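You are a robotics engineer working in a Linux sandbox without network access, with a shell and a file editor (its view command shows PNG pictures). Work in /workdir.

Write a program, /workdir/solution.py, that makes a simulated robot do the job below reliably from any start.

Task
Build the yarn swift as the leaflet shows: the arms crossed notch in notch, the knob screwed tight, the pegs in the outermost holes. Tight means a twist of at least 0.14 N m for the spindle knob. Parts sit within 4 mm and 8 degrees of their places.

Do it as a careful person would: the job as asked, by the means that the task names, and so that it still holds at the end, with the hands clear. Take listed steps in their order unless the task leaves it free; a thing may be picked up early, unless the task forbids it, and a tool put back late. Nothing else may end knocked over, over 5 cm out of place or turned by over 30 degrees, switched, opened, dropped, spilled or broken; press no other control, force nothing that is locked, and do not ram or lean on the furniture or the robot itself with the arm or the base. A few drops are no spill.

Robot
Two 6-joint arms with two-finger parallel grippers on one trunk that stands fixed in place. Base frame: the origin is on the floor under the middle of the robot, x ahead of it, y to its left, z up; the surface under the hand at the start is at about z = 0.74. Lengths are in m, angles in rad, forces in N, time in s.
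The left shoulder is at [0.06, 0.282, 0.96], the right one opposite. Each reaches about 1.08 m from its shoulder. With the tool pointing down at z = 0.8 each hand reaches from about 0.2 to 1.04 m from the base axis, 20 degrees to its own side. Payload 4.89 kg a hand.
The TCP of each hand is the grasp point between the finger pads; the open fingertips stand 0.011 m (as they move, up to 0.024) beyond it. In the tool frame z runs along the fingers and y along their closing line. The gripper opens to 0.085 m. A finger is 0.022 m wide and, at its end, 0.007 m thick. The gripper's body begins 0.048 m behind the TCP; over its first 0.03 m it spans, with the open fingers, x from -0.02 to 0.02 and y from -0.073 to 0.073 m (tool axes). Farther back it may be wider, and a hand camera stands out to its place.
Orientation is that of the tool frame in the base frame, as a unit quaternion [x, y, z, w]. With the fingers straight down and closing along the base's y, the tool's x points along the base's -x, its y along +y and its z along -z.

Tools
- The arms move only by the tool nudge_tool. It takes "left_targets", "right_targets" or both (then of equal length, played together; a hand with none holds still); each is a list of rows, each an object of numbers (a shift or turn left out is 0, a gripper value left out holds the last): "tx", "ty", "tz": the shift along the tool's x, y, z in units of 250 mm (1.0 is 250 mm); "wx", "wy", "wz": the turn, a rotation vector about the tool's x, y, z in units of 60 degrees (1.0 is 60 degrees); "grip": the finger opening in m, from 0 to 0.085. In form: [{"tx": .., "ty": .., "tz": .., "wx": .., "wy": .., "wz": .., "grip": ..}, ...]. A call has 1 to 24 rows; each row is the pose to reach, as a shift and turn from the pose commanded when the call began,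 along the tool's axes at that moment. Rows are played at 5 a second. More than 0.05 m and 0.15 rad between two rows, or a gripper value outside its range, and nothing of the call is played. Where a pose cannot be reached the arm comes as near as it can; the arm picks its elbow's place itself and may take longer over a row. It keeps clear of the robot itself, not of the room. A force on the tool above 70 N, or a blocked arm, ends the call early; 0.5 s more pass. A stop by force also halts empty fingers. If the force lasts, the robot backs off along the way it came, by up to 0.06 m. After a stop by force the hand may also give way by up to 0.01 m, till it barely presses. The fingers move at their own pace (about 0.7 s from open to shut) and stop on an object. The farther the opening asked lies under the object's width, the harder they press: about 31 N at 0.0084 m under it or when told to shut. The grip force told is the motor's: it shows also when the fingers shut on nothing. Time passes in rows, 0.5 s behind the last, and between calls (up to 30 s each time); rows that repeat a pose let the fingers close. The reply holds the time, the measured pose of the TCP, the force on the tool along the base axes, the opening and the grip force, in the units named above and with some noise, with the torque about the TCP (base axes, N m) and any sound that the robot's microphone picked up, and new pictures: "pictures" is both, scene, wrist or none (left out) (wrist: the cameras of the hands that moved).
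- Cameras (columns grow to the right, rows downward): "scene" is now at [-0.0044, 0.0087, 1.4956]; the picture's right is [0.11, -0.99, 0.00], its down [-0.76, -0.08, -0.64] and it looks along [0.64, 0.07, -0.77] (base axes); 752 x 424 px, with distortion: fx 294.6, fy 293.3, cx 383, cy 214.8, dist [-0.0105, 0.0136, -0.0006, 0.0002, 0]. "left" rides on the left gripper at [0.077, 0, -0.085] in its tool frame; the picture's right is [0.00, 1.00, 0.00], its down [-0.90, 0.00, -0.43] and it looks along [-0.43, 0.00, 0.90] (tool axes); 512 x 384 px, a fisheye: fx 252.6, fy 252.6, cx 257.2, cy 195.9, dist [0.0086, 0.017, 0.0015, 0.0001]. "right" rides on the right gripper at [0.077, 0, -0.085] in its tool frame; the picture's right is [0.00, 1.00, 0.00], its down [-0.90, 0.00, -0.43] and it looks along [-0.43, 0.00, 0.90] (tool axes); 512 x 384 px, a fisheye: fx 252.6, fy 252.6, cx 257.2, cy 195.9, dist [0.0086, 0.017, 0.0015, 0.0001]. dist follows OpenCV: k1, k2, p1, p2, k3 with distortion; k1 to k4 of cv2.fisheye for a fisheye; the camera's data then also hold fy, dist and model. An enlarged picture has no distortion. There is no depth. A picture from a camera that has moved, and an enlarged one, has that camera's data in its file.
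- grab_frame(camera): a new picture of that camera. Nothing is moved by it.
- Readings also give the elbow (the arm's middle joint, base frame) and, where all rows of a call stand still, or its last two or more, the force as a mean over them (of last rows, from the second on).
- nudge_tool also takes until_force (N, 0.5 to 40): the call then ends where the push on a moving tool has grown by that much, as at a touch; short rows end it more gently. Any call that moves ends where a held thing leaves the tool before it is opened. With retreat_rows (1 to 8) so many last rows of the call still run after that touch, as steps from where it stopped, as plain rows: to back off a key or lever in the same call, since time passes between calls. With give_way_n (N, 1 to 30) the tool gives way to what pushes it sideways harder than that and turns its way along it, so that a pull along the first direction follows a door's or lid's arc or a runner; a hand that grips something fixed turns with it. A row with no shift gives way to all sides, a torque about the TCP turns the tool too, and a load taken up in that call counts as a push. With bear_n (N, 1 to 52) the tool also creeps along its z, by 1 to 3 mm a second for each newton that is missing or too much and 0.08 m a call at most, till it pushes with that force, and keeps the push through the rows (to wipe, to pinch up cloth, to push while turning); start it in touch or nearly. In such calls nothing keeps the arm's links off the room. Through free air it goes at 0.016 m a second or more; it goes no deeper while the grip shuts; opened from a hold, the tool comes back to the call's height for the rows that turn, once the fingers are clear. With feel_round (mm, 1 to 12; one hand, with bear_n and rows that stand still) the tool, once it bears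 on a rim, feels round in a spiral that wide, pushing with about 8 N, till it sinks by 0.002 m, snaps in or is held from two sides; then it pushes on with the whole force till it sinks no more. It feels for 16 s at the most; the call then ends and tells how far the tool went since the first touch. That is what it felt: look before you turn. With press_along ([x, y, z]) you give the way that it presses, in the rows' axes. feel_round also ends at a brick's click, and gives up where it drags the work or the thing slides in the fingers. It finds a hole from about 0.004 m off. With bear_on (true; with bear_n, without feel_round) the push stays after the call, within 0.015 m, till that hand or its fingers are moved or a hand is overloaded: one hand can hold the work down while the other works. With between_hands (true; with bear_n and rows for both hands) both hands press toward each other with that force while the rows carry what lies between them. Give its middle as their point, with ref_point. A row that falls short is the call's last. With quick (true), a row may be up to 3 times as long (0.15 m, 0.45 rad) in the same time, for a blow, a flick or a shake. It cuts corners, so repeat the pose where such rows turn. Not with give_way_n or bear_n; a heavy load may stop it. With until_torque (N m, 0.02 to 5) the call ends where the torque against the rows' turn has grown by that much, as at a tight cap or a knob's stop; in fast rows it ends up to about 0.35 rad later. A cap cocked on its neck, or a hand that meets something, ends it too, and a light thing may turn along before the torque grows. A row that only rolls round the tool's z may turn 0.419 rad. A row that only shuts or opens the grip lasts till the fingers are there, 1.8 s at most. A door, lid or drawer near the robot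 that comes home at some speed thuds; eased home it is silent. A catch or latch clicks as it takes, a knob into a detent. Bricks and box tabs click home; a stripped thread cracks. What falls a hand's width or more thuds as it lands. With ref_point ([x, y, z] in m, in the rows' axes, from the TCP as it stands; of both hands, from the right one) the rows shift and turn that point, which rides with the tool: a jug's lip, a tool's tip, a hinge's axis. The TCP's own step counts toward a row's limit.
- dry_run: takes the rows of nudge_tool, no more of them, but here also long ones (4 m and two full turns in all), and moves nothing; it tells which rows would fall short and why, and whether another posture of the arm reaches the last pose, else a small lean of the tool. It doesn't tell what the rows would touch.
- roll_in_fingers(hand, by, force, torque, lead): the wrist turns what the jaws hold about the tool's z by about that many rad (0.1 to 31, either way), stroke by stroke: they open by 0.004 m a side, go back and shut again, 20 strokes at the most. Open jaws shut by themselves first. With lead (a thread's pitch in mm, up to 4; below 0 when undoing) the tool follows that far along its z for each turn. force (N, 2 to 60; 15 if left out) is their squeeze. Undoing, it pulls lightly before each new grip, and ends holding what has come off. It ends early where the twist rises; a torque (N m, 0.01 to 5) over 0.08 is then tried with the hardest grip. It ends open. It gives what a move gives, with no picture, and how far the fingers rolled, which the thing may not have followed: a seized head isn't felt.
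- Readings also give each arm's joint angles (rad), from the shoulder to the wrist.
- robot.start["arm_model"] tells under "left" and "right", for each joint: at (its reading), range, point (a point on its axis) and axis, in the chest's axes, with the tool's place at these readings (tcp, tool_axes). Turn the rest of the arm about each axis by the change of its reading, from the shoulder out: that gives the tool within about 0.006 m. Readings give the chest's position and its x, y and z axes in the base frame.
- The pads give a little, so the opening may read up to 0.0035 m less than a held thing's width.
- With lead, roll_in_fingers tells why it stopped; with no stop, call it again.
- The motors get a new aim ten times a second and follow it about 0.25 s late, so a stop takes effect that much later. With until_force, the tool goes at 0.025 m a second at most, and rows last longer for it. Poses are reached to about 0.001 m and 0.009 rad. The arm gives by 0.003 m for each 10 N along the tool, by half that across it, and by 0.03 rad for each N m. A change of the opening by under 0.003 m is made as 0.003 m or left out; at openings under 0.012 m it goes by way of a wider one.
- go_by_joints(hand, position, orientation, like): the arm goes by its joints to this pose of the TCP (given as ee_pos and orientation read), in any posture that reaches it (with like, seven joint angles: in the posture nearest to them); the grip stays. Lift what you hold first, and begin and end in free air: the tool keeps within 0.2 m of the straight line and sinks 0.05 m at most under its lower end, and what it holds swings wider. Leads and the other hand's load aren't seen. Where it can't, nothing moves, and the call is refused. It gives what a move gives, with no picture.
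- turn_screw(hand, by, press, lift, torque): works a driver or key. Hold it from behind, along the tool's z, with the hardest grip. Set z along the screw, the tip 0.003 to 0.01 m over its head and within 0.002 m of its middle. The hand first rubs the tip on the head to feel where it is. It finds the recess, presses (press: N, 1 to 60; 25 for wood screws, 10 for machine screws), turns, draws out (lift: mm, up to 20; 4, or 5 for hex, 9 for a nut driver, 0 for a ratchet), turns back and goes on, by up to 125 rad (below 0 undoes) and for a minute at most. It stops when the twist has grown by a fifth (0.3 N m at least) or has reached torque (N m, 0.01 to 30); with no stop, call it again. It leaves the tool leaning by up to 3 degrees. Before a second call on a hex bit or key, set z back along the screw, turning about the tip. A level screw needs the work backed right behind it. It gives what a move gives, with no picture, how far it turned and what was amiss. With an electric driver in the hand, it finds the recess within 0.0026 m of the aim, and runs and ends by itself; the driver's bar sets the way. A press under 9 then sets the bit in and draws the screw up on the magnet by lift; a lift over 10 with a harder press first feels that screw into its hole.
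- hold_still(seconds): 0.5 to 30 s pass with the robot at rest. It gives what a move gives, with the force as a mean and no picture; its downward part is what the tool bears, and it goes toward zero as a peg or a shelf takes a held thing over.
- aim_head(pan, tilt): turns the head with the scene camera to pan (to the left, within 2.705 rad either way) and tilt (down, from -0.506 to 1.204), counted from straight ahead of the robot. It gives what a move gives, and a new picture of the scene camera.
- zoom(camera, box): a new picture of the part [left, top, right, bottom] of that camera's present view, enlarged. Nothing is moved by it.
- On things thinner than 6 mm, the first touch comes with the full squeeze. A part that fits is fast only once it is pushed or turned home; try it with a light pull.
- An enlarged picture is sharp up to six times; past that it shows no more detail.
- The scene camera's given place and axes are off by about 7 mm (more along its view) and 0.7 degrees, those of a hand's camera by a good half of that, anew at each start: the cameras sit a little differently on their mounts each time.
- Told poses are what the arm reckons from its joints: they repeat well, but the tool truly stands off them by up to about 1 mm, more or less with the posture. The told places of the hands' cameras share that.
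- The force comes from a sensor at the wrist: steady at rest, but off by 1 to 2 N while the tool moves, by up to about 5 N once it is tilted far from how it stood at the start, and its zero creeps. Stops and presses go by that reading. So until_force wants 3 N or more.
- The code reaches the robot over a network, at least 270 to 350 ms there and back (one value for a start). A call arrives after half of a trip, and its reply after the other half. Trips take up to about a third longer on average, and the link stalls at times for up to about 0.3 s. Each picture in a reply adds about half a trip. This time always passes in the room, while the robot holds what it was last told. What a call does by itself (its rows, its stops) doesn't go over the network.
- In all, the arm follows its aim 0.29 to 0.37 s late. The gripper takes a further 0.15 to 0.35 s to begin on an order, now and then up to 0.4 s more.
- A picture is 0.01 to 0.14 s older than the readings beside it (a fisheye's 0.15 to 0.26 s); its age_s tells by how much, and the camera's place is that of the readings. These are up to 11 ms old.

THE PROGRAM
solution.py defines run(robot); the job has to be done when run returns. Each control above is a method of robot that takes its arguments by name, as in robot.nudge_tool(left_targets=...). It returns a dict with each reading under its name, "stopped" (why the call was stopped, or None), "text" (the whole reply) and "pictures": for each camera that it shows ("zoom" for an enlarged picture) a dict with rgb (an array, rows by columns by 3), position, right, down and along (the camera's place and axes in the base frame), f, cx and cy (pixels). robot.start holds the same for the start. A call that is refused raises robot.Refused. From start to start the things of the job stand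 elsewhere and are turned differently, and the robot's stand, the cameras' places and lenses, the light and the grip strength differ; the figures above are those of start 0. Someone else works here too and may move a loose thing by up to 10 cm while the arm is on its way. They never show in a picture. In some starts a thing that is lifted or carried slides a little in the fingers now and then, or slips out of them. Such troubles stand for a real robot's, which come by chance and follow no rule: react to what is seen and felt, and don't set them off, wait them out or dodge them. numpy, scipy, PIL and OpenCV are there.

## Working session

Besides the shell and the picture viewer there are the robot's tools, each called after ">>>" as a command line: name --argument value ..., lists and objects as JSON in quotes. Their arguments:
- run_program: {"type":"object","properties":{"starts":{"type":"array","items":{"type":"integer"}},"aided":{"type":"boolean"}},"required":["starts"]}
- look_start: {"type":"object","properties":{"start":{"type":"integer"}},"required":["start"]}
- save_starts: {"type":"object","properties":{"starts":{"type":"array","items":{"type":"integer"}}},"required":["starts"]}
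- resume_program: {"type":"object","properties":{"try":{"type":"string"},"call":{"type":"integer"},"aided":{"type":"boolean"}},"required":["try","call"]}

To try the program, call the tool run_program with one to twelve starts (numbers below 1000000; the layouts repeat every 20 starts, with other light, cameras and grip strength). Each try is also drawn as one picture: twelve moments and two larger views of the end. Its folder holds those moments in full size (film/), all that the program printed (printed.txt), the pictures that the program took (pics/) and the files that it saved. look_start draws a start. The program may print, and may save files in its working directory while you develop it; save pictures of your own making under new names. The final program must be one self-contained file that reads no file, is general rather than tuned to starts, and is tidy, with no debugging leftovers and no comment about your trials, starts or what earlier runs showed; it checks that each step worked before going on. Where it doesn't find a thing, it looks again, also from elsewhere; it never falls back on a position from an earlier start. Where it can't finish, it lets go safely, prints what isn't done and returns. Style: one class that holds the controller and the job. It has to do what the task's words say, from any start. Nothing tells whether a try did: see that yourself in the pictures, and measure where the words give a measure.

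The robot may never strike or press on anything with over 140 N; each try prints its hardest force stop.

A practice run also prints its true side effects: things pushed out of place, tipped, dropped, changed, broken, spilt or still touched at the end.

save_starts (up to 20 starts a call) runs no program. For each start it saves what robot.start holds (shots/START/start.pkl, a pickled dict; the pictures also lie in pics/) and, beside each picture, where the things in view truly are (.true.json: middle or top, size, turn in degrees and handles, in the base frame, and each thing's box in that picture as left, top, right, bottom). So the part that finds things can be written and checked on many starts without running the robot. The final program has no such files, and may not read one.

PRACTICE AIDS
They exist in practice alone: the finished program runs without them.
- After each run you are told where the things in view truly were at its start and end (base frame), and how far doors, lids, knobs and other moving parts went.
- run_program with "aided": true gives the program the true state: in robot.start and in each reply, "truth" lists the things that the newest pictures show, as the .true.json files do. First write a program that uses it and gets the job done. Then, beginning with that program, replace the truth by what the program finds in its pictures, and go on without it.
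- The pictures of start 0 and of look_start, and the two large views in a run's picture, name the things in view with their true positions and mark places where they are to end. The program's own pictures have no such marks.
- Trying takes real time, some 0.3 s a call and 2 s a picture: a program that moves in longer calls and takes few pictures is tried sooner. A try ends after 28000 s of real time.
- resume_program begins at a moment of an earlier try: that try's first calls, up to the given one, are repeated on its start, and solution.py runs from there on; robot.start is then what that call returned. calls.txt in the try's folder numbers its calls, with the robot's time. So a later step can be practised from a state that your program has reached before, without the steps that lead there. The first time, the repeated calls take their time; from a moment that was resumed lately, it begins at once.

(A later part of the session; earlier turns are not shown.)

```bash
cd /workdir && ls && ls runs && wc -l vis.py ctl.py shim.py stress.py build.py && cat build.py && cat shim.py && cat stress.py
```

```text
__pycache__
arm.py
b1.py
b2.py
build.py
cal1.py
cal2.py
collect.py
ctl.py
dbg.py
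devlib.py
grab.py
kin.py
meas.py
meas2.py
mont.py
pc.py
pics
rp.py
runs
shim.py
shots
solution.py
start0
state.py
stress.py
stress2.py
t1.py
t10.py
t11.py
t12.py
t13.py
t14.py
t15.py
t16.py
t17.py
t18.py
t19.py
t2.py
t20.py
t21.py
t22.py
t23.py
t3.py
t4.py
t5.py
t6.py
t7.py
t8.py
t9.py
tmp
vis.py
x1.py
x2.py
x3.py
002_start0
003_start0
004_start0
005_start0
006_start1
007_start1
008_start15
008_start2
008_start7
008_start8
009_start0
009_start15
009_start7
009_start8
010_start10
010_start16
010_start17
010_start3
010_start5
010_start9
011_start0
012_start7
013_start7
014_start16
014_start3
014_start4
014_start8
015_start16
016_start1
016_start11
016_start12
016_start13
016_start14
016_start6
017_start11
017_start12
017_start13
017_start18
017_start19
017_start6
018_start12
018_start14
018_start19
018_start6
019_start0
019_start10
019_start2
019_start5
019_start7
019_start9
  329 vis.py
 1073 ctl.py
   41 shim.py
   37 stress.py
    5 build.py
 1485 total
import sys,re
v=open('vis.py').read(); c=open('ctl.py').read().split('#BEGIN\n')[1].split('#END')[0]
s=v+'\n\n'+c+open('shim.py').read()
if len(sys.argv)>1: s+=open(sys.argv[1]).read()
open('solution.py','w').write(s)


# ---- development recorder
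import pickle as _pickle, time as _time
np.set_printoptions(precision=2, suppress=True, linewidth=170)
_count = [0]
def note(*a):
    def f(x):
        if isinstance(x, Sighting):
            return "<%s ax %s h %.1f s %.2f>" % (x.pose[:3, 3] * 1e3, x.pose[:2, 2] * 1e3, np.degrees(heading(x.pose)), x.support)
        return x
    print("#%d" % _count[0], *map(f, a))
class _Recorder:
    def __init__(self, robot):
        self._robot, self.start, self.Refused = robot, robot.start, robot.Refused
        self.log = [("start", {}, self._slim(robot.start))]
    def _slim(self, r):
        r = dict(r)
        r["pictures"] = {k: {a: b for a, b in p.items() if a != "rgb"} for k, p in r.get("pictures", {}).items()}
        return r
    def __getattr__(self, name):
        def call(**k):
            try:
                r = getattr(self._robot, name)(**k)
            except self.Refused as e:
                note("REFUSED", name, e); self.log.append((name, k, str(e))); raise
            _count[0] += 1
            self.log.append((name, k, self._slim(r)))
            extra = [l for l in r["text"].split("\n") if not l.startswith(("time_s", "left_", "right_", "chest", "head pan", "left joints", "right joints"))]
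            extra = [l for l in extra if "f, cx and cy of its own" not in l and "changed by as much as was asked" not in l and l.strip() and not l.startswith("taken")]
            if extra: note("TEXT", name, " | ".join(extra))
            return r
        return call
_run = run
def run(robot):
    rec = _Recorder(robot); t = _time.time()
    try:
        _run(rec)
    finally:
        _pickle.dump(rec.log, open("log.pkl", "wb"))
        print("real", round(_time.time() - t), "cpu", round(_time.process_time()))
# practice only: lets chosen parts fall on their first way, to exercise the recovery
_pick = SwiftBuilder.pick
_seen = {}
def _stress_pick(self, thing, end):
    if not _seen:
        _seen["rng"] = rng = np.random.default_rng(int(abs(self.foot[0] * 1e6 + self.foot[1] * 1e7)))
        _seen["plan"] = _plan(rng)
        note("PLAN", _seen["plan"])
    _pick(self, thing, end)
    hand, kind = self.held[:2]
    key = (kind, PARTS[kind].count - self.wanted(kind))
    if key in _seen["plan"]:
        _seen["plan"].remove(key)
        rng = _seen["rng"]
        share = rng.uniform(0.1, 0.8) * (rng.random() < 0.35)
        if share:
            self.rise(hand)
            goal = self.aim[hand].copy()
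            goal[:2, 3] += share * (self.seat(kind, end)[:2, 3] - goal[:2, 3])
        else:
            goal = raised(self.aim[hand], rng.uniform(0.06, 0.11))
        goal = stepped(goal, np.r_[0, 0, 0, rng.normal(0, 0.04, 2), 0])
        self.move(hand, leaned(hand, goal))
        note("DROP", kind, share, goal[:3, 3] * 1e3)
        self.set_grip(hand, self.opening(hand) + 0.012)
        self.set_grip(hand, 0)
        self.set_grip(hand, 0)
SwiftBuilder.pick = _stress_pick
_patches = SwiftBuilder.patches
def _few(self):
    points = _patches(self)
    if not _seen: return points
    return sorted(points, key=lambda p: apart(p, self.aim[self.hand][:3, 3]))[:4]
SwiftBuilder.patches = _few
def _plan(rng):
    singles = ["column", "ring", "lower arm", "upper arm", "collar", "knob"]
    return [(str(k), 0) for k in rng.choice(singles, 2, replace=False, p=[.2, .1, .15, .15, .1, .3])] + [("peg", int(rng.integers(4))), ("roller", int(rng.integers(4)))]
```

```bash
cd /workdir && cat vis.py | head -520
```

```text
from collections import namedtuple
from functools import lru_cache, partial
from itertools import combinations, product

import cv2
import numpy as np
from scipy.optimize import least_squares
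from scipy.spatial.transform import Rotation

MM = 0.001
UP = np.array([0.0, 0.0, 1.0])

# Half sections of the turned parts: (radius, height) in mm.
SECTIONS = {
    "foot": [(0, 0), (80, 0), (80, 14), (72, 22), (4, 22), (4, 101), (4, 112.5), (3, 114), (0, 114)],
    "tip": [(0, -13), (4, -13), (4, -1.5), (3, 0), (0, 0)],
    "column": [(6.5, 0), (20, 0), (20, 45), (6.5, 45), (4.5, 43), (4.5, 2)],
    "ring": [(5.5, 0), (24, 0), (24, 8), (5.5, 8), (4.5, 7), (4.5, 1)],
    "collar": [(5.5, 0), (14, 0), (14, 8), (5.5, 8), (4.5, 7), (4.5, 1)],
    "knob": [(5.5, 0), (11, 0), (11, 6), (18, 6), (18, 15), (17, 20), (0, 24), (0, 16), (4, 16), (4, 1.5)],
    "peg": [(0, 0), (3, 0), (4, 1.5), (4, 16), (10, 16), (10, 22), (6, 22), (6, 86), (4, 88), (0, 88)],
    "roller": [(8, 0), (16, 0), (16, 5), (10.5, 5), (10.5, 49), (16, 49), (16, 54), (8, 54), (6.5, 52.5), (6.5, 1.5)],
}
ARM_HALF_LENGTH, ARM_HALF_WIDTH, ARM_HEIGHT, NOTCH_HALF = 0.18, 0.013, 0.018, 0.0134
ARM_HOLES = np.array([-0.165, -0.135, -0.105, 0.105, 0.135, 0.165])
# A short stretch of an arm: the arm, the stretch's origin on it, and how far it reaches either way.
STRETCHES = {"arm end": ("upper arm", np.array([ARM_HOLES[-1], 0, ARM_HEIGHT]), 0.04)}

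Shot = namedtuple("Shot", "rgb tensor field free camera focal centre bend")
Sighting = namedtuple("Sighting", "pose support")


def frame(position=(0, 0, 0), rotation=np.eye(3)):
    pose = np.eye(4)
    pose[:3, :3], pose[:3, 3] = rotation, position
    return pose


def turn(vector):
    return Rotation.from_rotvec(vector).as_matrix()


def apply(pose, points):
    return np.asarray(points) @ pose[:3, :3].T + pose[:3, 3]


def unit(vectors):
    return vectors / np.maximum(np.linalg.norm(vectors, axis=-1, keepdims=True), 1e-12)


def stepped(pose, step):
    """The pose shifted by step[:3] and turned about its own origin by step[3:], in base axes."""
    return frame(pose[:3, 3] + step[:3], turn(step[3:]) @ pose[:3, :3])


def leeway(sideways, height, tilt=0.0, yaw=0.0):
    return np.array([sideways, sideways, height, tilt, tilt, yaw])


def best_of(sightings):
    return max(sightings, key=lambda seen: seen.support)


def project(shot, points):
    local = (points - shot.camera[:3, 3]) @ shot.camera[:3, :3]
    if shot.bend is None:
        scale = 1 / np.maximum(local[..., 2], 1e-3)
    else:
        radius = np.maximum(np.hypot(local[..., 0], local[..., 1]), 1e-9)
        angle = np.arctan2(radius, local[..., 2])
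        scale = angle * np.polyval([*shot.bend[::-1], 1], angle ** 2) / radius
    return local[..., :2] * scale[..., None] * shot.focal + shot.centre


def sample(image, pixels, mode=cv2.INTER_LINEAR):
    """Values of an image at pixel positions of shape (rows, columns, 2); zero outside."""
    return cv2.remap(image, np.ascontiguousarray(pixels, np.float32), None, mode)


def edge_maps(rgb):
    """The colour structure tensor, and the edge direction (doubled angle) weighted by its clarity."""
    lab = cv2.GaussianBlur(cv2.cvtColor(rgb.astype(np.float32) / 255, cv2.COLOR_RGB2Lab), (0, 0), 0.9)
    across, along = (cv2.Scharr(lab, -1, *order, scale=1 / 32) for order in ((1, 0), (0, 1)))
    tensor = np.dstack([(across ** 2).sum(2), (across * along).sum(2), (along ** 2).sum(2)])
    energy = tensor[..., 0] + tensor[..., 2]
    floor = 3 * np.percentile(energy, 40) + 0.5
    field = np.dstack([tensor[..., 0] - tensor[..., 2], 2 * tensor[..., 1]]) / (energy + floor)[..., None]
    return tensor, field.astype(np.float32)


def pixel_size(shot, pose):
    return np.linalg.norm(pose[:3, 3] - shot.camera[:3, 3]) / shot.focal[0]


def shrunk(shot, pose, size):
    """The picture, made smaller if need be so that a pixel at the pose is about this size."""
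    factor = int(np.clip(round(size / pixel_size(shot, pose)), 1, 6))
    if factor == 1:
        return shot
    rgb = cv2.resize(shot.rgb, None, fx=1 / factor, fy=1 / factor, interpolation=cv2.INTER_AREA)
    free = cv2.resize(shot.free, rgb.shape[1::-1], interpolation=cv2.INTER_NEAREST)
    return Shot(rgb, *edge_maps(rgb), free, shot.camera, shot.focal / factor,
                (shot.centre + 0.5) / factor - 0.5, shot.bend)


@lru_cache(None)
def section_mask(kind):
    """The inside of a turned part in tenths of a millimetre, a little shrunk so that grazing rays pass."""
    corners = np.round(np.array(SECTIONS[kind]) * 10 + [0, 300]).astype(np.int32)
    mask = np.zeros(corners.max(0)[::-1] + 10, np.uint8)
    cv2.fillPoly(mask, [corners], 1)
    return cv2.erode(mask, np.ones((5, 5), np.uint8))


def inside(kind, points):
    if kind in SECTIONS:
        place = np.stack([np.hypot(points[..., 0], points[..., 1]), points[..., 2] + 0.03], -1) * 1e4
        return sample(section_mask(kind), place, cv2.INTER_NEAREST) > 0
    x, y, z = np.moveaxis(np.abs(points - [0, 0, ARM_HEIGHT / 2]), -1, 0) + 0.2 * MM
    toward_notch = (points[..., 2] - ARM_HEIGHT / 2) * (1 if kind == "lower arm" else -1)
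    notch = (x < NOTCH_HALF + 0.4 * MM) & (toward_notch > -0.2 * MM)
    return (x < ARM_HALF_LENGTH) & (y < ARM_HALF_WIDTH) & (z < ARM_HEIGHT / 2) & ~notch


def circle(radius, centre, spacing):
    angles = np.linspace(0, 2 * np.pi, int(np.clip(2 * np.pi * radius / spacing, 12, 120)), endpoint=False)
    outward = np.c_[np.cos(angles), np.sin(angles), 0 * angles]
    return centre + radius * outward, np.cross(UP, outward)


def line(start, end, spacing):
    start, end = np.array(start, float), np.array(end, float)
    count = int(np.clip(np.linalg.norm(end - start) / spacing, 1, 120))
    share = (np.arange(count)[:, None] + 0.5) / count
    return start + share * (end - start), np.tile(unit(end - start), (count, 1))


def turned_edges(kind, eye, spacing):
    corners = np.array(SECTIONS[kind]) * MM
    for (r0, z0), (r1, z1) in zip(corners, np.roll(corners, -1, 0)):
        if r0 > 0:
            yield circle(r0, [0, 0, z0], spacing)
        if z1 > z0:
            cosine = (r0 + (r1 - r0) / (z1 - z0) * (eye[2] - z0)) / max(np.hypot(*eye[:2]), 1e-6)
            for side in (-1, 1) if abs(cosine) < 1 else ():
                angle = np.arctan2(eye[1], eye[0]) + side * np.arccos(cosine)
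                outward = np.array([np.cos(angle), np.sin(angle), 0])
                yield line(r0 * outward + z0 * UP, r1 * outward + z1 * UP, spacing)


def arm_edges(kind, spacing):
    flat, notched = (0, ARM_HEIGHT) if kind == "lower arm" else (ARM_HEIGHT, 0)
    half = [(ARM_HALF_LENGTH, flat), (ARM_HALF_LENGTH, notched), (NOTCH_HALF, notched), (NOTCH_HALF, ARM_HEIGHT / 2)]
    side = half + [(-x, z) for x, z in half[::-1]]
    for (x0, z0), (x1, z1) in zip(side, side[1:] + side[:1]):
        yield line((x0, -ARM_HALF_WIDTH, z0), (x0, ARM_HALF_WIDTH, z0), spacing)
        for y in (-ARM_HALF_WIDTH, ARM_HALF_WIDTH):
            yield line((x0, y, z0), (x1, y, z1), 2 * spacing)
    for x in ARM_HOLES:
        for z in (flat, notched):
            yield circle(4.3 * MM, [x, 0, z], spacing / 2)
    for z in (flat, ARM_HEIGHT / 2):
        yield circle(4.8 * MM, [0, 0, z], spacing / 2)


def outline(shot, kind, pose, gap=3.0):
    """Points about gap pixels apart on the part's edges that face the camera, and their tangents (base frame)."""
    spacing = gap * pixel_size(shot, pose)
    kind, origin, reach = STRETCHES.get(kind, (kind, np.zeros(3), np.inf))
    pose = pose @ frame(-origin)
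    eye = apply(np.linalg.inv(pose), shot.camera[:3, 3])
    pieces = turned_edges(kind, eye, spacing) if kind in SECTIONS else arm_edges(kind, spacing)
    points, tangents = (np.vstack(part) for part in zip(*pieces))
    near = np.abs(points[:, 0] - origin[0]) < reach
    points, tangents = points[near], tangents[near]
    march = np.geomspace(0.6 * MM, 0.11, 48)
    seen = ~inside(kind, points[:, None] + march[:, None] * unit(eye - points)[:, None]).any(1)
    return apply(pose, points[seen]), tangents[seen] @ pose[:3, :3].T


def image_edges(shot, points, tangents):
    """Pixels and unit normals of edge points, and which of them lie in the usable part of the picture."""
    pixels = project(shot, points)
    along = unit(project(shot, points + 1e-4 * tangents) - pixels)
    usable = sample(shot.free, pixels[None], cv2.INTER_NEAREST)[0] > 0
    return pixels, np.c_[-along[:, 1], along[:, 0]], usable


def doubled(normals):
    return np.c_[normals[:, 0] ** 2 - normals[:, 1] ** 2, 2 * normals[:, 0] * normals[:, 1]]


def nearest_edges(shot, pixels, normals, window):
    """For each point the offset along its normal to the likeliest edge, and how clear that edge is."""
    offsets = np.arange(-window - 1, window + 1.1, 0.5)
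    places = pixels[:, None] + offsets[:, None] * normals[:, None]
    weights = np.c_[normals[:, 0] ** 2, 2 * normals[:, 0] * normals[:, 1], normals[:, 1] ** 2]
    strength = np.sqrt(np.maximum((sample(shot.tensor, places, cv2.INTER_CUBIC) * weights[:, None]).sum(2), 0))
    clarity = (sample(shot.field, places) * doubled(normals)[:, None]).sum(2)[:, 1:-1]
    before, here, after = strength[:, :-2], strength[:, 1:-1], strength[:, 2:]
    clarity = np.where((here > before) & (here >= after), np.maximum(clarity, 0), 0)
    best = np.arange(len(pixels)), (clarity * here ** 0.3 * np.exp(-0.5 * (offsets[1:-1] / window) ** 2)).argmax(1)
    shift = 0.25 * (after[best] - before[best]) / np.maximum(2 * here[best] - before[best] - after[best], 1e-6)
    return offsets[1:-1][best[1]] + np.clip(shift, -0.25, 0.25), clarity[best]


def match(shot, kind, pose, window):
    """For the part's edge points in view: their normals in the picture, how far off along these the picture's edges
    lie, how clear those are, and how the six values of a step would move the points toward them."""
    points, tangents = outline(shot, kind, pose)
    pixels, normals, usable = image_edges(shot, points, tangents)
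    if usable.sum() < 12:
        return np.zeros((0, 2)), np.zeros(0), np.zeros(0), np.zeros((0, 6))
    points, pixels, normals = points[usable], pixels[usable], normals[usable]
    pull = ((project(shot, points + 1e-5 * np.eye(3)[:, None]) - pixels) * normals).sum(2).T * 1e5
    return normals, *nearest_edges(shot, pixels, normals, window), np.c_[pull, np.cross(points - pose[:3, 3], pull)]


def fit(shots, kind, prior, spread, start=None, windows=(5, 3, 2, 1.5)):
    """Refines a pose on the edges; spread says how far each of its six values may lie from the prior."""
    step = np.zeros(6) if start is None else np.array(start, float)
    stiffness = np.diag(1 / np.maximum(spread, 1e-6) ** 2)
    for window in windows:
        pose, change = stepped(prior, step), np.zeros(6)
        _, misses, clarity, slopes = map(np.concatenate, zip(*(match(shot, kind, pose, window) for shot in shots)))
        if not len(misses):
            return Sighting(pose, 0.0)
        for scale in (window, window / 2, window / 3, window / 4):
            weights = clarity / (1 + ((misses - slopes @ change) / scale) ** 2) ** 2 * min(1, 60 / len(misses))
            change = np.linalg.solve((slopes.T * weights) @ slopes + stiffness,
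                                     (slopes.T * weights) @ misses - stiffness @ step)
        step += change
    support = np.mean((np.abs(misses - slopes @ change) < 1.0) & (clarity > 0.4))
    return Sighting(stepped(prior, step), float(support))


def both_ways(shot, kind, pose):
    """Like a fit's support, but the edges across the part count as much as those along it, however few they are."""
    normals, misses, clarity, _ = match(shot, kind, pose, 1.5)
    confirmed = (np.abs(misses) < 1.0) & (clarity > 0.4)
    along = doubled(normals) @ doubled(normals).sum(0) > 0
    return float(np.sqrt(np.prod([confirmed[group].sum() / max(group.sum(), 1) for group in (along, ~along)])))


def scan(shot, kind, pose, shifts):
    """How well the part's edges lie on the picture's for each small shift of the pose."""
    points, tangents = outline(shot, kind, pose, gap=4.0)
    keep = np.unique(np.linspace(0, len(points) - 1, 110).astype(int))
    pixels, normals, _ = image_edges(shot, points[keep], tangents[keep])
    slopes = (project(shot, points[keep] + MM * np.eye(3)[:, None]) - pixels).reshape(3, -1) / MM
    pixels = (np.float32(shifts) @ np.float32(slopes) + np.float32(pixels).ravel()).reshape(len(shifts), -1, 2)
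    usable = sample(shot.free, pixels, cv2.INTER_NEAREST).sum(1)
    response = sample(shot.field, pixels).reshape(len(shifts), -1) @ np.float32(doubled(normals)).ravel()
    return response / np.maximum(usable, 0.4 * len(keep))


def peaks(shot, kind, prior, radius, count):
    """The sideways shifts of the prior, up to radius, at which the part's edges lie best on the picture's."""
    shot = shot._replace(field=shot.field * shot.free[..., None])
    pitch = 1.5 * pixel_size(shot, prior)
    steps = np.arange(-int(radius / pitch), int(radius / pitch) + 1) * pitch
    scores = np.zeros((len(steps), len(steps)), np.float32)
    cells = np.array_split(np.arange(len(steps)), int(np.ceil(2 * radius / 0.05)))
    for rows in cells:
        for columns in cells:
            shifts = np.stack(np.meshgrid(steps[rows], steps[columns], [0], indexing="ij"), -1).reshape(-1, 3)
            middle = shifts.mean(0)
            scores[np.ix_(rows, columns)] = scan(shot, kind, frame(middle) @ prior,
                                                 shifts - middle).reshape(len(rows), -1)
    tops = np.argwhere(scores == cv2.dilate(scores, np.ones((7, 7), np.uint8)))
    return np.array([[*steps[top], 0] for top in sorted(tops, key=lambda top: -scores[tuple(top)])[:count]])


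def search(shot, kind, prior, radius, spread, count=3):
    """The best fitting poses within radius of the prior, sideways; the best comes first."""
    coarse = shrunk(shot, prior, np.clip(radius / 100, 0.6 * MM, 1.1 * MM))
    factor, found = round(shot.focal[0] / coarse.focal[0]), []
    for shift in peaks(coarse, kind, prior, radius, count):
        seen = fit([coarse], kind, prior, spread, np.r_[shift, 0, 0, 0], (3, 2, 1.5))
        if factor > 1:
            step = np.r_[seen.pose[:3, 3] - prior[:3, 3],
                         Rotation.from_matrix(seen.pose[:3, :3] @ prior[:3, :3].T).as_rotvec()]
            seen = fit([shot], kind, prior, spread, step, (factor + 1, 3, 2, 1.5))
        found.append(seen)
    return sorted(found, key=lambda seen: -seen.support)


def bars(shot, centre):
    """Level frames at the middle of what may be an arm around centre, the likeliest first: seen from above, an arm
    is two long edges with short ones across them at its ends and its notch."""
    half, length, width = 240, 120, 9
    steps = np.arange(-half, half + 1) * ARM_HALF_LENGTH / length
    pixels = project(shot, centre + np.stack(np.meshgrid(steps, steps, [0]), -1)[:, :, 0])
    field = edge_maps(sample(shot.rgb, pixels))[1] * sample(shot.free, pixels, cv2.INTER_NEAREST)[..., None]

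    def paired(image, distance, axis):
        return np.minimum(np.roll(image, distance, axis), np.roll(image, -distance, axis))

    found, play = [], np.ones((1, 19))
    for yaw in np.radians(np.arange(180)):
        across = cv2.warpAffine(field @ np.float32([np.cos(2 * yaw), np.sin(2 * yaw)]),
                                cv2.getRotationMatrix2D((half, half), np.degrees(yaw), 1), field.shape[:2])
        sides, cuts = cv2.dilate(cv2.blur(-across, (2 * length - 10, 1)), np.ones((7, 1))), cv2.blur(across, (1, 11))
        scores = (2 * paired(sides, width, 0) + paired(cv2.dilate(cuts, play), length, 1)
                  + cv2.dilate(paired(cuts, width, 1), play))
        scores = cv2.blur(scores, (9, 5))[length:-length, length:-length]
        for top in np.argwhere((scores == cv2.dilate(scores, np.ones((13, 61)))) & (scores > 1.5)):
            pose = frame(centre, turn(yaw * UP)) @ frame((*steps[top[::-1] + length], 0))
            found.append((scores[tuple(top)], pose))
    return [pose for _, pose in sorted(found, key=lambda scored: -scored[0])]


def fit_arm(shots, rough):
    """The arm whose middle is near the level frame rough, on any of its faces or edges, as the pose of a lower arm."""
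    along, toward_eye = rough[:3, 0], unit(shots[0].camera[:3, 3] - rough[:3, 3])
    side = unit(np.cross(toward_eye, along))
    grid = np.meshgrid(np.arange(-18, 19, 1.5), np.arange(-7.5, 8, 1.5), np.arange(-24, 25, 4))
    shifts = np.stack(grid, -1).reshape(-1, 3) * MM @ np.array([along, side, toward_eye])
    coarse, found = [shrunk(shot, rough, 1.3 * MM) for shot in shots], []
    for roll in np.radians(np.arange(0, 360, 15)):
        rolled = frame(rotation=turn([roll, 0, 0])) @ frame(-ARM_HEIGHT / 2 * UP)
        poses = [stepped(rough, np.r_[0, 0, 0, pitch * side]) @ rolled for pitch in np.linspace(-0.15, 0.15, 11)]
        scores = np.array([sum(scan(shot, "lower arm", pose, shifts) for shot in coarse) for pose in poses])
        which, shift = np.unravel_index(scores.argmax(), scores.shape)
        pose = frame(shifts[shift]) @ poses[which]
        for pictures in (coarse, shots):
            pose = fit(pictures, "lower arm", pose, leeway(0.005, 0.005, 0.1, 0.05), windows=(3, 2, 1.5)).pose
        found.append(Sighting(pose, np.mean([both_ways(shot, "lower arm", pose) for shot in shots])))
    return best_of(found)
```

```bash
cd /workdir && sed -n 1,380p ctl.py
```

```text
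from vis import *
#BEGIN
SIDES = {"left": 1, "right": -1}
OTHER = {"left": "right", "right": "left"}
TOOL_DOWN = np.diag([-1.0, 1.0, -1.0])
CAMERA_MOUNT = frame((0.077, 0, -0.085), Rotation.from_matrix(
    [[0, -0.9027, -0.4302], [1, 0, 0], [0, -0.4302, 0.9027]]).as_matrix())
WIDE_OPEN, SPARE = 0.085, 0.012
WORK_MIDDLE, MEETING_POINT = np.array([0.65, 0.0, 0.74]), np.array([0.6, 0.0, 1.07])
FOOT_HEIGHT, SPINDLE_HEIGHT, TRAY_FLOOR, SLEEPER_TOP, TENON = 0.022, 0.114, 0.005, 0.013, 0.016
KNOB_HOME, THREAD_LEAD, TWIST_AIM, TWIST_LEAST = 0.1015, 1.25, 0.2, 0.16
PATCH = 0.14

# hold: the fingertips' height over the part's bottom; level: that bottom's height over the bench once it is put on;
# slack: how far short of that it may be let go; falls: the angles at which it can come to rest when it has toppled.
Part = namedtuple("Part", "count width height hold level slack falls")
PARTS = {
    "column": Part(1, 0.040, 0.045, 0.022, 0.022, 0.01, [np.pi / 2]),
    "ring": Part(1, 0.048, 0.008, 0.0015, 0.067, 0.01, [0.35]),
    "lower arm": Part(1, 0.026, 0.018, 0.002, 0.075, 0.0025, []),
    "upper arm": Part(1, 0.026, 0.018, 0.002, 0.075, 0.0025, []),
    "collar": Part(1, 0.028, 0.008, 0.0015, 0.093, 0.01, [0.5]),
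    "knob": Part(1, 0.036, 0.024, 0.004, 0.109, 0.0025, [np.pi / 2 + 0.15, np.pi]),
    "peg": Part(4, 0.012, 0.088, 0.060, 0.077, 0.0, [np.pi / 2 + 0.06, 0.5]),
    "roller": Part(4, 0.032, 0.054, 0.036, 0.099, 0.01, [np.pi / 2]),
}
# Where a lying part is pinched so that the other hand finds room on it: (height along its axis, width there).
WAISTS = {"column": [(0.008, 0.040)], "knob": [(0.011, 0.036)], "peg": [(0.038, 0.012), (0.005, 0.008)],
          "roller": [(0.018, 0.021)]}
ALIKE_AT_BOTH_ENDS = ("column", "ring", "collar", "roller")
ARMS = ("lower arm", "upper arm")

Loose = namedtuple("Loose", "kind pose support")
Grasp = namedtuple("Grasp", "part tool width cost")
Held = namedtuple("Held", "hand kind grip origin")


def pointing_down(yaw=0.0, tilt=0.0, roll=0.0):
    """The tool pointing down; at yaw 0 its camera is on the robot's side, and a tilt points it outward."""
    return turn(yaw * UP) @ turn([roll, -tilt, 0]) @ TOOL_DOWN


def swing(start, goal):
    """The least turn that brings one direction into another."""
    return Rotation.align_vectors([goal], [start])[0].as_matrix()


def heading(pose):
    return np.arctan2(pose[1, 0], pose[0, 0])


def wrapped(angle, period=2 * np.pi):
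    return (angle + period / 2) % period - period / 2


def step_between(start, goal):
    """The shift and turn, along the start's own axes, that lead to the goal."""
    change = np.linalg.inv(start) @ goal
    return np.r_[change[:3, 3], Rotation.from_matrix(change[:3, :3]).as_rotvec()]


def raised(pose, height):
    return frame(height * UP) @ pose


def apart(first, second):
    """The distance between points along the bench."""
    return np.linalg.norm((first - second)[..., :2], axis=-1)


def shoulder(hand):
    return np.array([0.06, SIDES[hand] * 0.42, 0.96])


def bearing(hand, point):
    """The direction of the plane in which the arm lies when its wrist is over the point."""
    way = point - shoulder(hand)
    return np.arctan2(way[1], way[0]) + SIDES[hand] * np.arcsin(0.134 / max(np.hypot(*way[:2]), 0.134))


def spin(hand, tool):
    """How far the wrist's last joint is turned from its middle."""
    _, _, z, w = Rotation.from_matrix(pointing_down(bearing(hand, tool[:3, 3])).T @ tool[:3, :3]).as_quat()
    return wrapped(2 * np.arctan2(z, w))


def reachable(hand, tool):
    """Whether upper arm and forearm span the way to the wrist, and the last joint turns far enough."""
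    wrist = apply(tool, (0, 0, -0.242))
    normal, way = turn(bearing(hand, wrist) * UP)[:, 1], wrist - shoulder(hand)
    span = way - normal * (normal @ way) - 0.1 * unit(np.cross(tool[:3, 2], normal))
    return 0.2 < np.linalg.norm(span) < 0.805 and abs(spin(hand, tool)) < 3.0


def leaned(hand, tool):
    """The tool pose, pointed outward by as little as brings it within the arm's reach."""
    across = turn(bearing(hand, tool[:3, 3]) * UP)[:, 1]
    poses = (stepped(tool, np.r_[0, 0, 0, -angle * across]) for angle in np.arange(0, 0.45, 0.05))
    return next((pose for pose in poses if reachable(hand, pose)), tool)


def fingertip(opening):
    """How far the fingertips stand beyond the TCP."""
    return 0.0243 - 0.058 + np.sqrt(0.058 ** 2 - (opening / 2 - 0.0052) ** 2)


def gripper_boxes(opening):
    """The gripper as boxes (lowest corner, highest corner) in the tool frame."""
    gap, tip = opening / 2, fingertip(opening)
    finger = np.array([[(-0.011, gap, tip - 0.040), (0.011, gap + 0.0075, tip)],
                       [(-0.008, gap, tip - 0.040), (0.008, gap + 0.015, tip - 0.006)],
                       [(-0.020, gap, tip - 0.066), (0.020, gap + 0.031, tip - 0.038)],
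                       [(-0.020, 0, -0.090), (0.020, 0.075, tip - 0.065)]])
    return np.vstack([finger, np.sort(finger * [1, -1, 1], axis=1)])


def hand_boxes(opening):
    """The gripper's boxes and one for the wrist with its camera."""
    return np.vstack([gripper_boxes(opening), [[(-0.062, -0.04, -0.2), (0.105, 0.04, -0.074)]]])


def corners_of(box):
    return np.stack(np.meshgrid(*np.transpose(box)), -1).reshape(-1, 3)


def filled(box, spacing=0.004):
    axes = [np.linspace(low, high, 2 + int((high - low) / spacing)) for low, high in np.transpose(box)]
    return np.stack(np.meshgrid(*axes), -1).reshape(-1, 3)


def lowest(tool, opening):
    """The height of the hand's lowest corner."""
    return apply(tool, np.vstack([corners_of(box) for box in hand_boxes(opening)]))[:, 2].min()


def room(grasp, points):
    """The least distance between the hand, opened for the grasp, and these points."""
    boxes, local = hand_boxes(grasp.width + SPARE), apply(np.linalg.inv(grasp.tool), points)[:, None]
    gaps = np.maximum(np.maximum(boxes[:, 0] - local, local - boxes[:, 1]), 0)
    return np.linalg.norm(gaps, axis=2).min(initial=0.012)


@lru_cache(None)
def surface(kind):
    """Points all over the part, in its own frame."""
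    if kind in ARMS:
        return filled([(-ARM_HALF_LENGTH, -ARM_HALF_WIDTH, 0), (ARM_HALF_LENGTH, ARM_HALF_WIDTH, ARM_HEIGHT)], 0.006)
    corners = np.array(SECTIONS[kind]) * MM
    profile = np.vstack([corners, *(line((r0, 0, z0), (r1, 0, z1), 0.005)[0][:, ::2]
                                    for (r0, z0), (r1, z1) in zip(corners, corners[1:]))])
    return np.vstack([circle(radius, height * UP, 0.004)[0] for radius, height in profile])


def body(kind, pose):
    """The points of the part where the hand works on it: of an arm, only those of its middle."""
    points = surface(kind)
    return apply(pose, points[np.abs(points[:, 0]) < 0.045] if kind in ARMS else points)


def middle_of(kind, pose):
    return apply(pose, PARTS[kind].height / 2 * UP)


def flipped(kind, pose):
    """The pose turned upside down in its place; either arm, turned so, is the other arm."""
    return pose @ frame(PARTS[kind].height * UP, turn([np.pi, 0, 0]))


def resting(kind, rotation, spot):
    """The pose in which the part, turned like this, rests on the spot."""
    pose = frame(rotation=rotation)
    return frame(spot - np.r_[middle_of(kind, pose)[:2], body(kind, pose)[:, 2].min()], rotation)


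def grasp_pose(kind, pose, yaw, tilt=0.0):
    """The tool on a standing turned part, in line with its axis or tilted away from it."""
    part, rotation = PARTS[kind], swing(UP, pose[:3, 2]) @ pointing_down(yaw, tilt)
    return frame(apply(pose, (part.hold + 0.014) * UP) + rotation[:, 2] * (0.014 - fingertip(part.width)), rotation)


def pinches(pose, point, up, camera_side, width, depth, cost=0.0):
    """Grasps that come down against up, centred or a little aside, and bring the fingertips depth beyond the point."""
    rotation = np.c_[camera_side, np.cross(camera_side, up), -up]
    tool = frame(point + (fingertip(width) - depth) * up, rotation)
    return [Grasp(pose, tool @ frame((0, aside, 0)), width, cost + 1.1 * abs(aside)) for aside in (0, -0.004, 0.004)]


def arm_grasps(kind, pose):
    part = PARTS[kind]
    flat = abs(pose[2, 2]) > 0.7
    face, width, height = (pose[:3, 2], part.width, part.height) if flat else (pose[:3, 1], part.height, part.width)
    up, full = face * np.sign(face[2]), part.height - part.hold
    for along, offset, depth in product((pose[:3, 0], -pose[:3, 0]), (0.035, 0.07), (full, 0.011, 0.007)):
        point = middle_of(kind, pose) + height / 2 * up - offset * along
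        yield from pinches(pose, point, up, along, width, depth, 1.3 * (full - depth) + offset / 9)


def lying_grasps(kind, pose):
    axis = pose[:3, 2]
    side = unit(np.cross(axis, UP))
    up = np.cross(side, axis)
    for rank, (height, width) in enumerate(WAISTS.get(kind, ())):
        yield from pinches(pose, apply(pose, height * UP), up, -axis, width, 0.006, 0.005 * rank)
    if kind in ALIKE_AT_BOTH_ENDS:
        yield from pinches(pose, middle_of(kind, pose), up, side, PARTS[kind].height, 0.008, 0.005)


def grasps(kind, pose, tilt):
    """The ways to take the part from above as it stands or lies; a cost counts like that much less room."""
    if kind in ARMS:
        return arm_grasps(kind, pose)
    ends = [pose, flipped(kind, pose)]
    if abs(pose[2, 2]) < 0.7:
        return [grasp for end in ends[:1 + (kind in ALIKE_AT_BOTH_ENDS)] for grasp in lying_grasps(kind, end)]
    upright = max(ends, key=lambda end: end[2, 2])
    return [Grasp(upright if kind in ALIKE_AT_BOTH_ENDS else pose, grasp_pose(kind, upright, yaw, tilt),
                  PARTS[kind].width, 0.0) for yaw in np.radians(np.arange(-180, 180, 5))]


def just_above(kind, grasp):
    """The grasp's tool pose, raised till the open fingers clear the part."""
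    return raised(grasp.tool, body(kind, grasp.part)[:, 2].max() + 0.004 - lowest(grasp.tool, grasp.width))


def mask_out(shot, points, margin=1.5 * MM):
    """Marks the hull of these points as not to be used in the picture."""
    hull = cv2.convexHull(np.clip(project(shot, points), -3000, 3000).round().astype(np.int32))
    cv2.fillPoly(shot.free, [hull], 0)
    cv2.polylines(shot.free, [hull], True, 0, 1 + int(2 * margin * shot.focal[0] / 0.11))


def share_in_view(shot, points):
    return sample(shot.free, project(shot, points)[None], cv2.INTER_NEAREST).mean()


def make_shot(picture, camera):
    rgb = picture["rgb"]
    centre = np.array([picture["cx"], picture["cy"]])
    bend = np.array(picture["dist"]) if picture.get("model") == "fisheye" else None
    free = np.zeros(rgb.shape[:2], np.uint8)
    free[3:-3, 3:-3] = 1
    if bend is not None:
        rows, columns = np.indices(free.shape)
        free[np.hypot(columns - centre[0], rows - centre[1]) > 1.1 * picture["f"]] = 0
    focal = np.array([picture["f"], picture.get("fy", picture["f"])])
    return Shot(rgb, *edge_maps(rgb), free, camera, focal, centre, bend)


def picture_axes(picture):
    return Rotation.from_matrix(np.array([picture[key] for key in ("right", "down", "along")]).T).as_matrix()


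def unless_beaten(expected, rivals):
    """The expected sighting, unless one of the rivals fits the picture much better."""
    if expected.support > 0.75:
        return expected
    rival = best_of(rivals)
    note("  rival", expected, rival)
    return rival if rival.support > expected.support + 0.2 else expected


def close_up(shot, kind, pose, radius):
    """A loose part near this pose in an enlarged picture; a level turned part may also have come to rest askew."""
    if kind in ARMS:
        return search(shot, kind, pose, radius, leeway(0.005, 0.002, 0.005, 0.03))[0]
    askew = leeway(0.005, 0.005, 0.1, 0.05)
    rivals = (search(shot, kind, raised(pose, rise), radius + 0.004, askew)[0] for rise in (-0.007, 0, 0.007, 0.014))
    if pose[2, 2] < 0.9999:
        return best_of(rivals)
    return unless_beaten(search(shot, kind, pose, radius, leeway(0.005, 0.003))[0], rivals)


def in_line(pose, others):
    """Whether an arm in this pose would lie where one in the other poses does."""
    return any(apart(pose[:3, 3], other[:3, 3]) < 0.025 and abs(wrapped(heading(pose) - heading(other), np.pi)) < 0.08
               for other in others)


class SwiftBuilder:
    def __init__(self, robot):
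        self.robot = robot
        self.troubles = (RuntimeError, robot.Refused)
        self.reading = dict(robot.start)
        self.offset = {hand: np.zeros(3) for hand in SIDES}
        self.aim = {hand: self.tool(hand) for hand in SIDES}
        self.mount = {hand: CAMERA_MOUNT for hand in SIDES}
        self.hand = "right"
        self.held = None
        self.foot = WORK_MIDDLE
        self.cross = -np.pi / 2
        self.loose = []
        self.placed = []
        self.phantoms = []
        self.berths = []
        self.fixtures = np.zeros((0, 3))

    def wanted(self, kind):
        """How many parts of this kind are still to be put on."""
        return PARTS[kind].count - sum(kind == done for done, _ in self.placed)

    def obstacles(self, loose):
        """The kinds and poses of the parts that are put on, and of these loose ones."""
        return [(kind, self.seat(kind, end)) for kind, end in self.placed] + [thing[:2] for thing in loose]

    # ---- moving

    def call(self, control, **arguments):
        reply = getattr(self.robot, control)(**arguments)
        self.reading.update(reply)
        return reply

    def tool(self, hand):
        rotation = Rotation.from_quat(self.reading[hand + "_orientation"]).as_matrix()
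        return frame(self.reading[hand + "_ee_pos"] + self.offset[hand], rotation)

    def opening(self, hand):
        return self.reading[hand + "_gripper_width"]

    def play(self, hand, steps, grip=None, **options):
        """Plays rows (shifts and turns along the tool's axes); True if they ended at the touch that was asked for."""
        rows = [dict(zip(("tx", "ty", "tz", "wx", "wy", "wz"), np.r_[step[:3] / 0.25, step[3:] * 3 / np.pi].tolist()))
                for step in steps]
        if grip is not None:
            rows = [dict(row, grip=float(grip)) for row in rows]
        stopped = self.call("nudge_tool", **{hand + "_targets": rows}, **options)["stopped"]
        aim, tool = self.aim[hand] @ frame(steps[-1][:3], turn(steps[-1][3:])), self.tool(hand)
        touched = stopped is not None and "as much as was asked" in stopped
        if touched:
            way = unit(aim[:3, 3] - self.aim[hand][:3, 3])
            aim[:3, 3] += way * (way @ (tool[:3, 3] - aim[:3, 3]))
        lag = step_between(aim, tool)
        if stopped and not touched or np.linalg.norm(lag[:3]) > 0.005 or np.linalg.norm(lag[3:]) > 0.02:
            note("resync", lag * 1e3, tool[:3, 3] * 1e3)
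            aim = tool
        self.aim[hand] = aim
        if self.held and (self.opening(self.held.hand) < 0.003 or "left the tool" in (stopped or "")):
            kind, spot, self.held = self.held.kind, self.tool(self.held.hand)[:2, 3], None
            self.loose.append(Loose(kind, frame((*spot, self.foot[2])), 0.0))
            raise RuntimeError("the %s has left the fingers" % kind)
        if stopped and not touched:
            raise RuntimeError(stopped)
        return touched

    def move(self, hand, goal, grip=None):
        step = step_between(self.aim[hand], goal)
        count = int(np.ceil(1.5 * max(np.linalg.norm(step[:3]) / 0.045, np.linalg.norm(step[3:]) / 0.14, 0.1)))
        if count > 23:
            self.move(hand, frame(apply(self.aim[hand], step[:3] / 2), self.aim[hand][:3, :3] @ turn(step[3:] / 2)), grip)
            self.move(hand, goal, grip)
            return
        share = np.append(np.arange(1, count + 1) / count, 1)
        self.play(hand, (share ** 2 * (3 - 2 * share))[:, None] * step, grip)
        if np.linalg.norm(self.tool(hand)[:3, 3] - goal[:3, 3]) > 0.01:
            raise RuntimeError("the %s arm fell short of a pose" % hand)
        self.aim[hand][:3, 3] += 0.5 * (self.tool(hand)[:3, 3] - self.aim[hand][:3, 3])

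    def overhead(self, tool, held=None):
        """The tool pose, raised if need be so that the hand and what it holds clear everything on the bench."""
        skyline = SPINDLE_HEIGHT if self.wanted("peg") == 4 else PARTS["peg"].level + PARTS["peg"].height
        bottom = lowest(tool, 0.01)
        if held:
            bottom = min(bottom, apply(tool @ held.grip, surface(held.kind))[:, 2].min())
        return raised(tool, max(self.foot[2] + skyline + 0.012 - bottom, 0))

    def load(self, hand):
        return self.held if self.held and self.held.hand == hand else None

    def rise(self, hand):
        over = self.overhead(self.aim[hand], self.load(hand))
        if over[2, 3] > self.aim[hand][2, 3] + 2 * MM:
            self.move(hand, leaned(hand, over))

    def travel(self, hand, goal, grip=None):
        """Goes up, across and down, and turns the wrist the way round that its last joint allows."""
        self.rise(hand)
        here, over = self.aim[hand][:3, 3].copy(), self.overhead(goal, self.load(hand))
        spins = [spin(hand, pose) for pose in (self.aim[hand], over)]
        if np.ptp(spins) > 2:
            self.move(hand, frame(here, pointing_down(bearing(hand, here) - np.mean(spins))))
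        self.move(hand, leaned(hand, over), grip)
```

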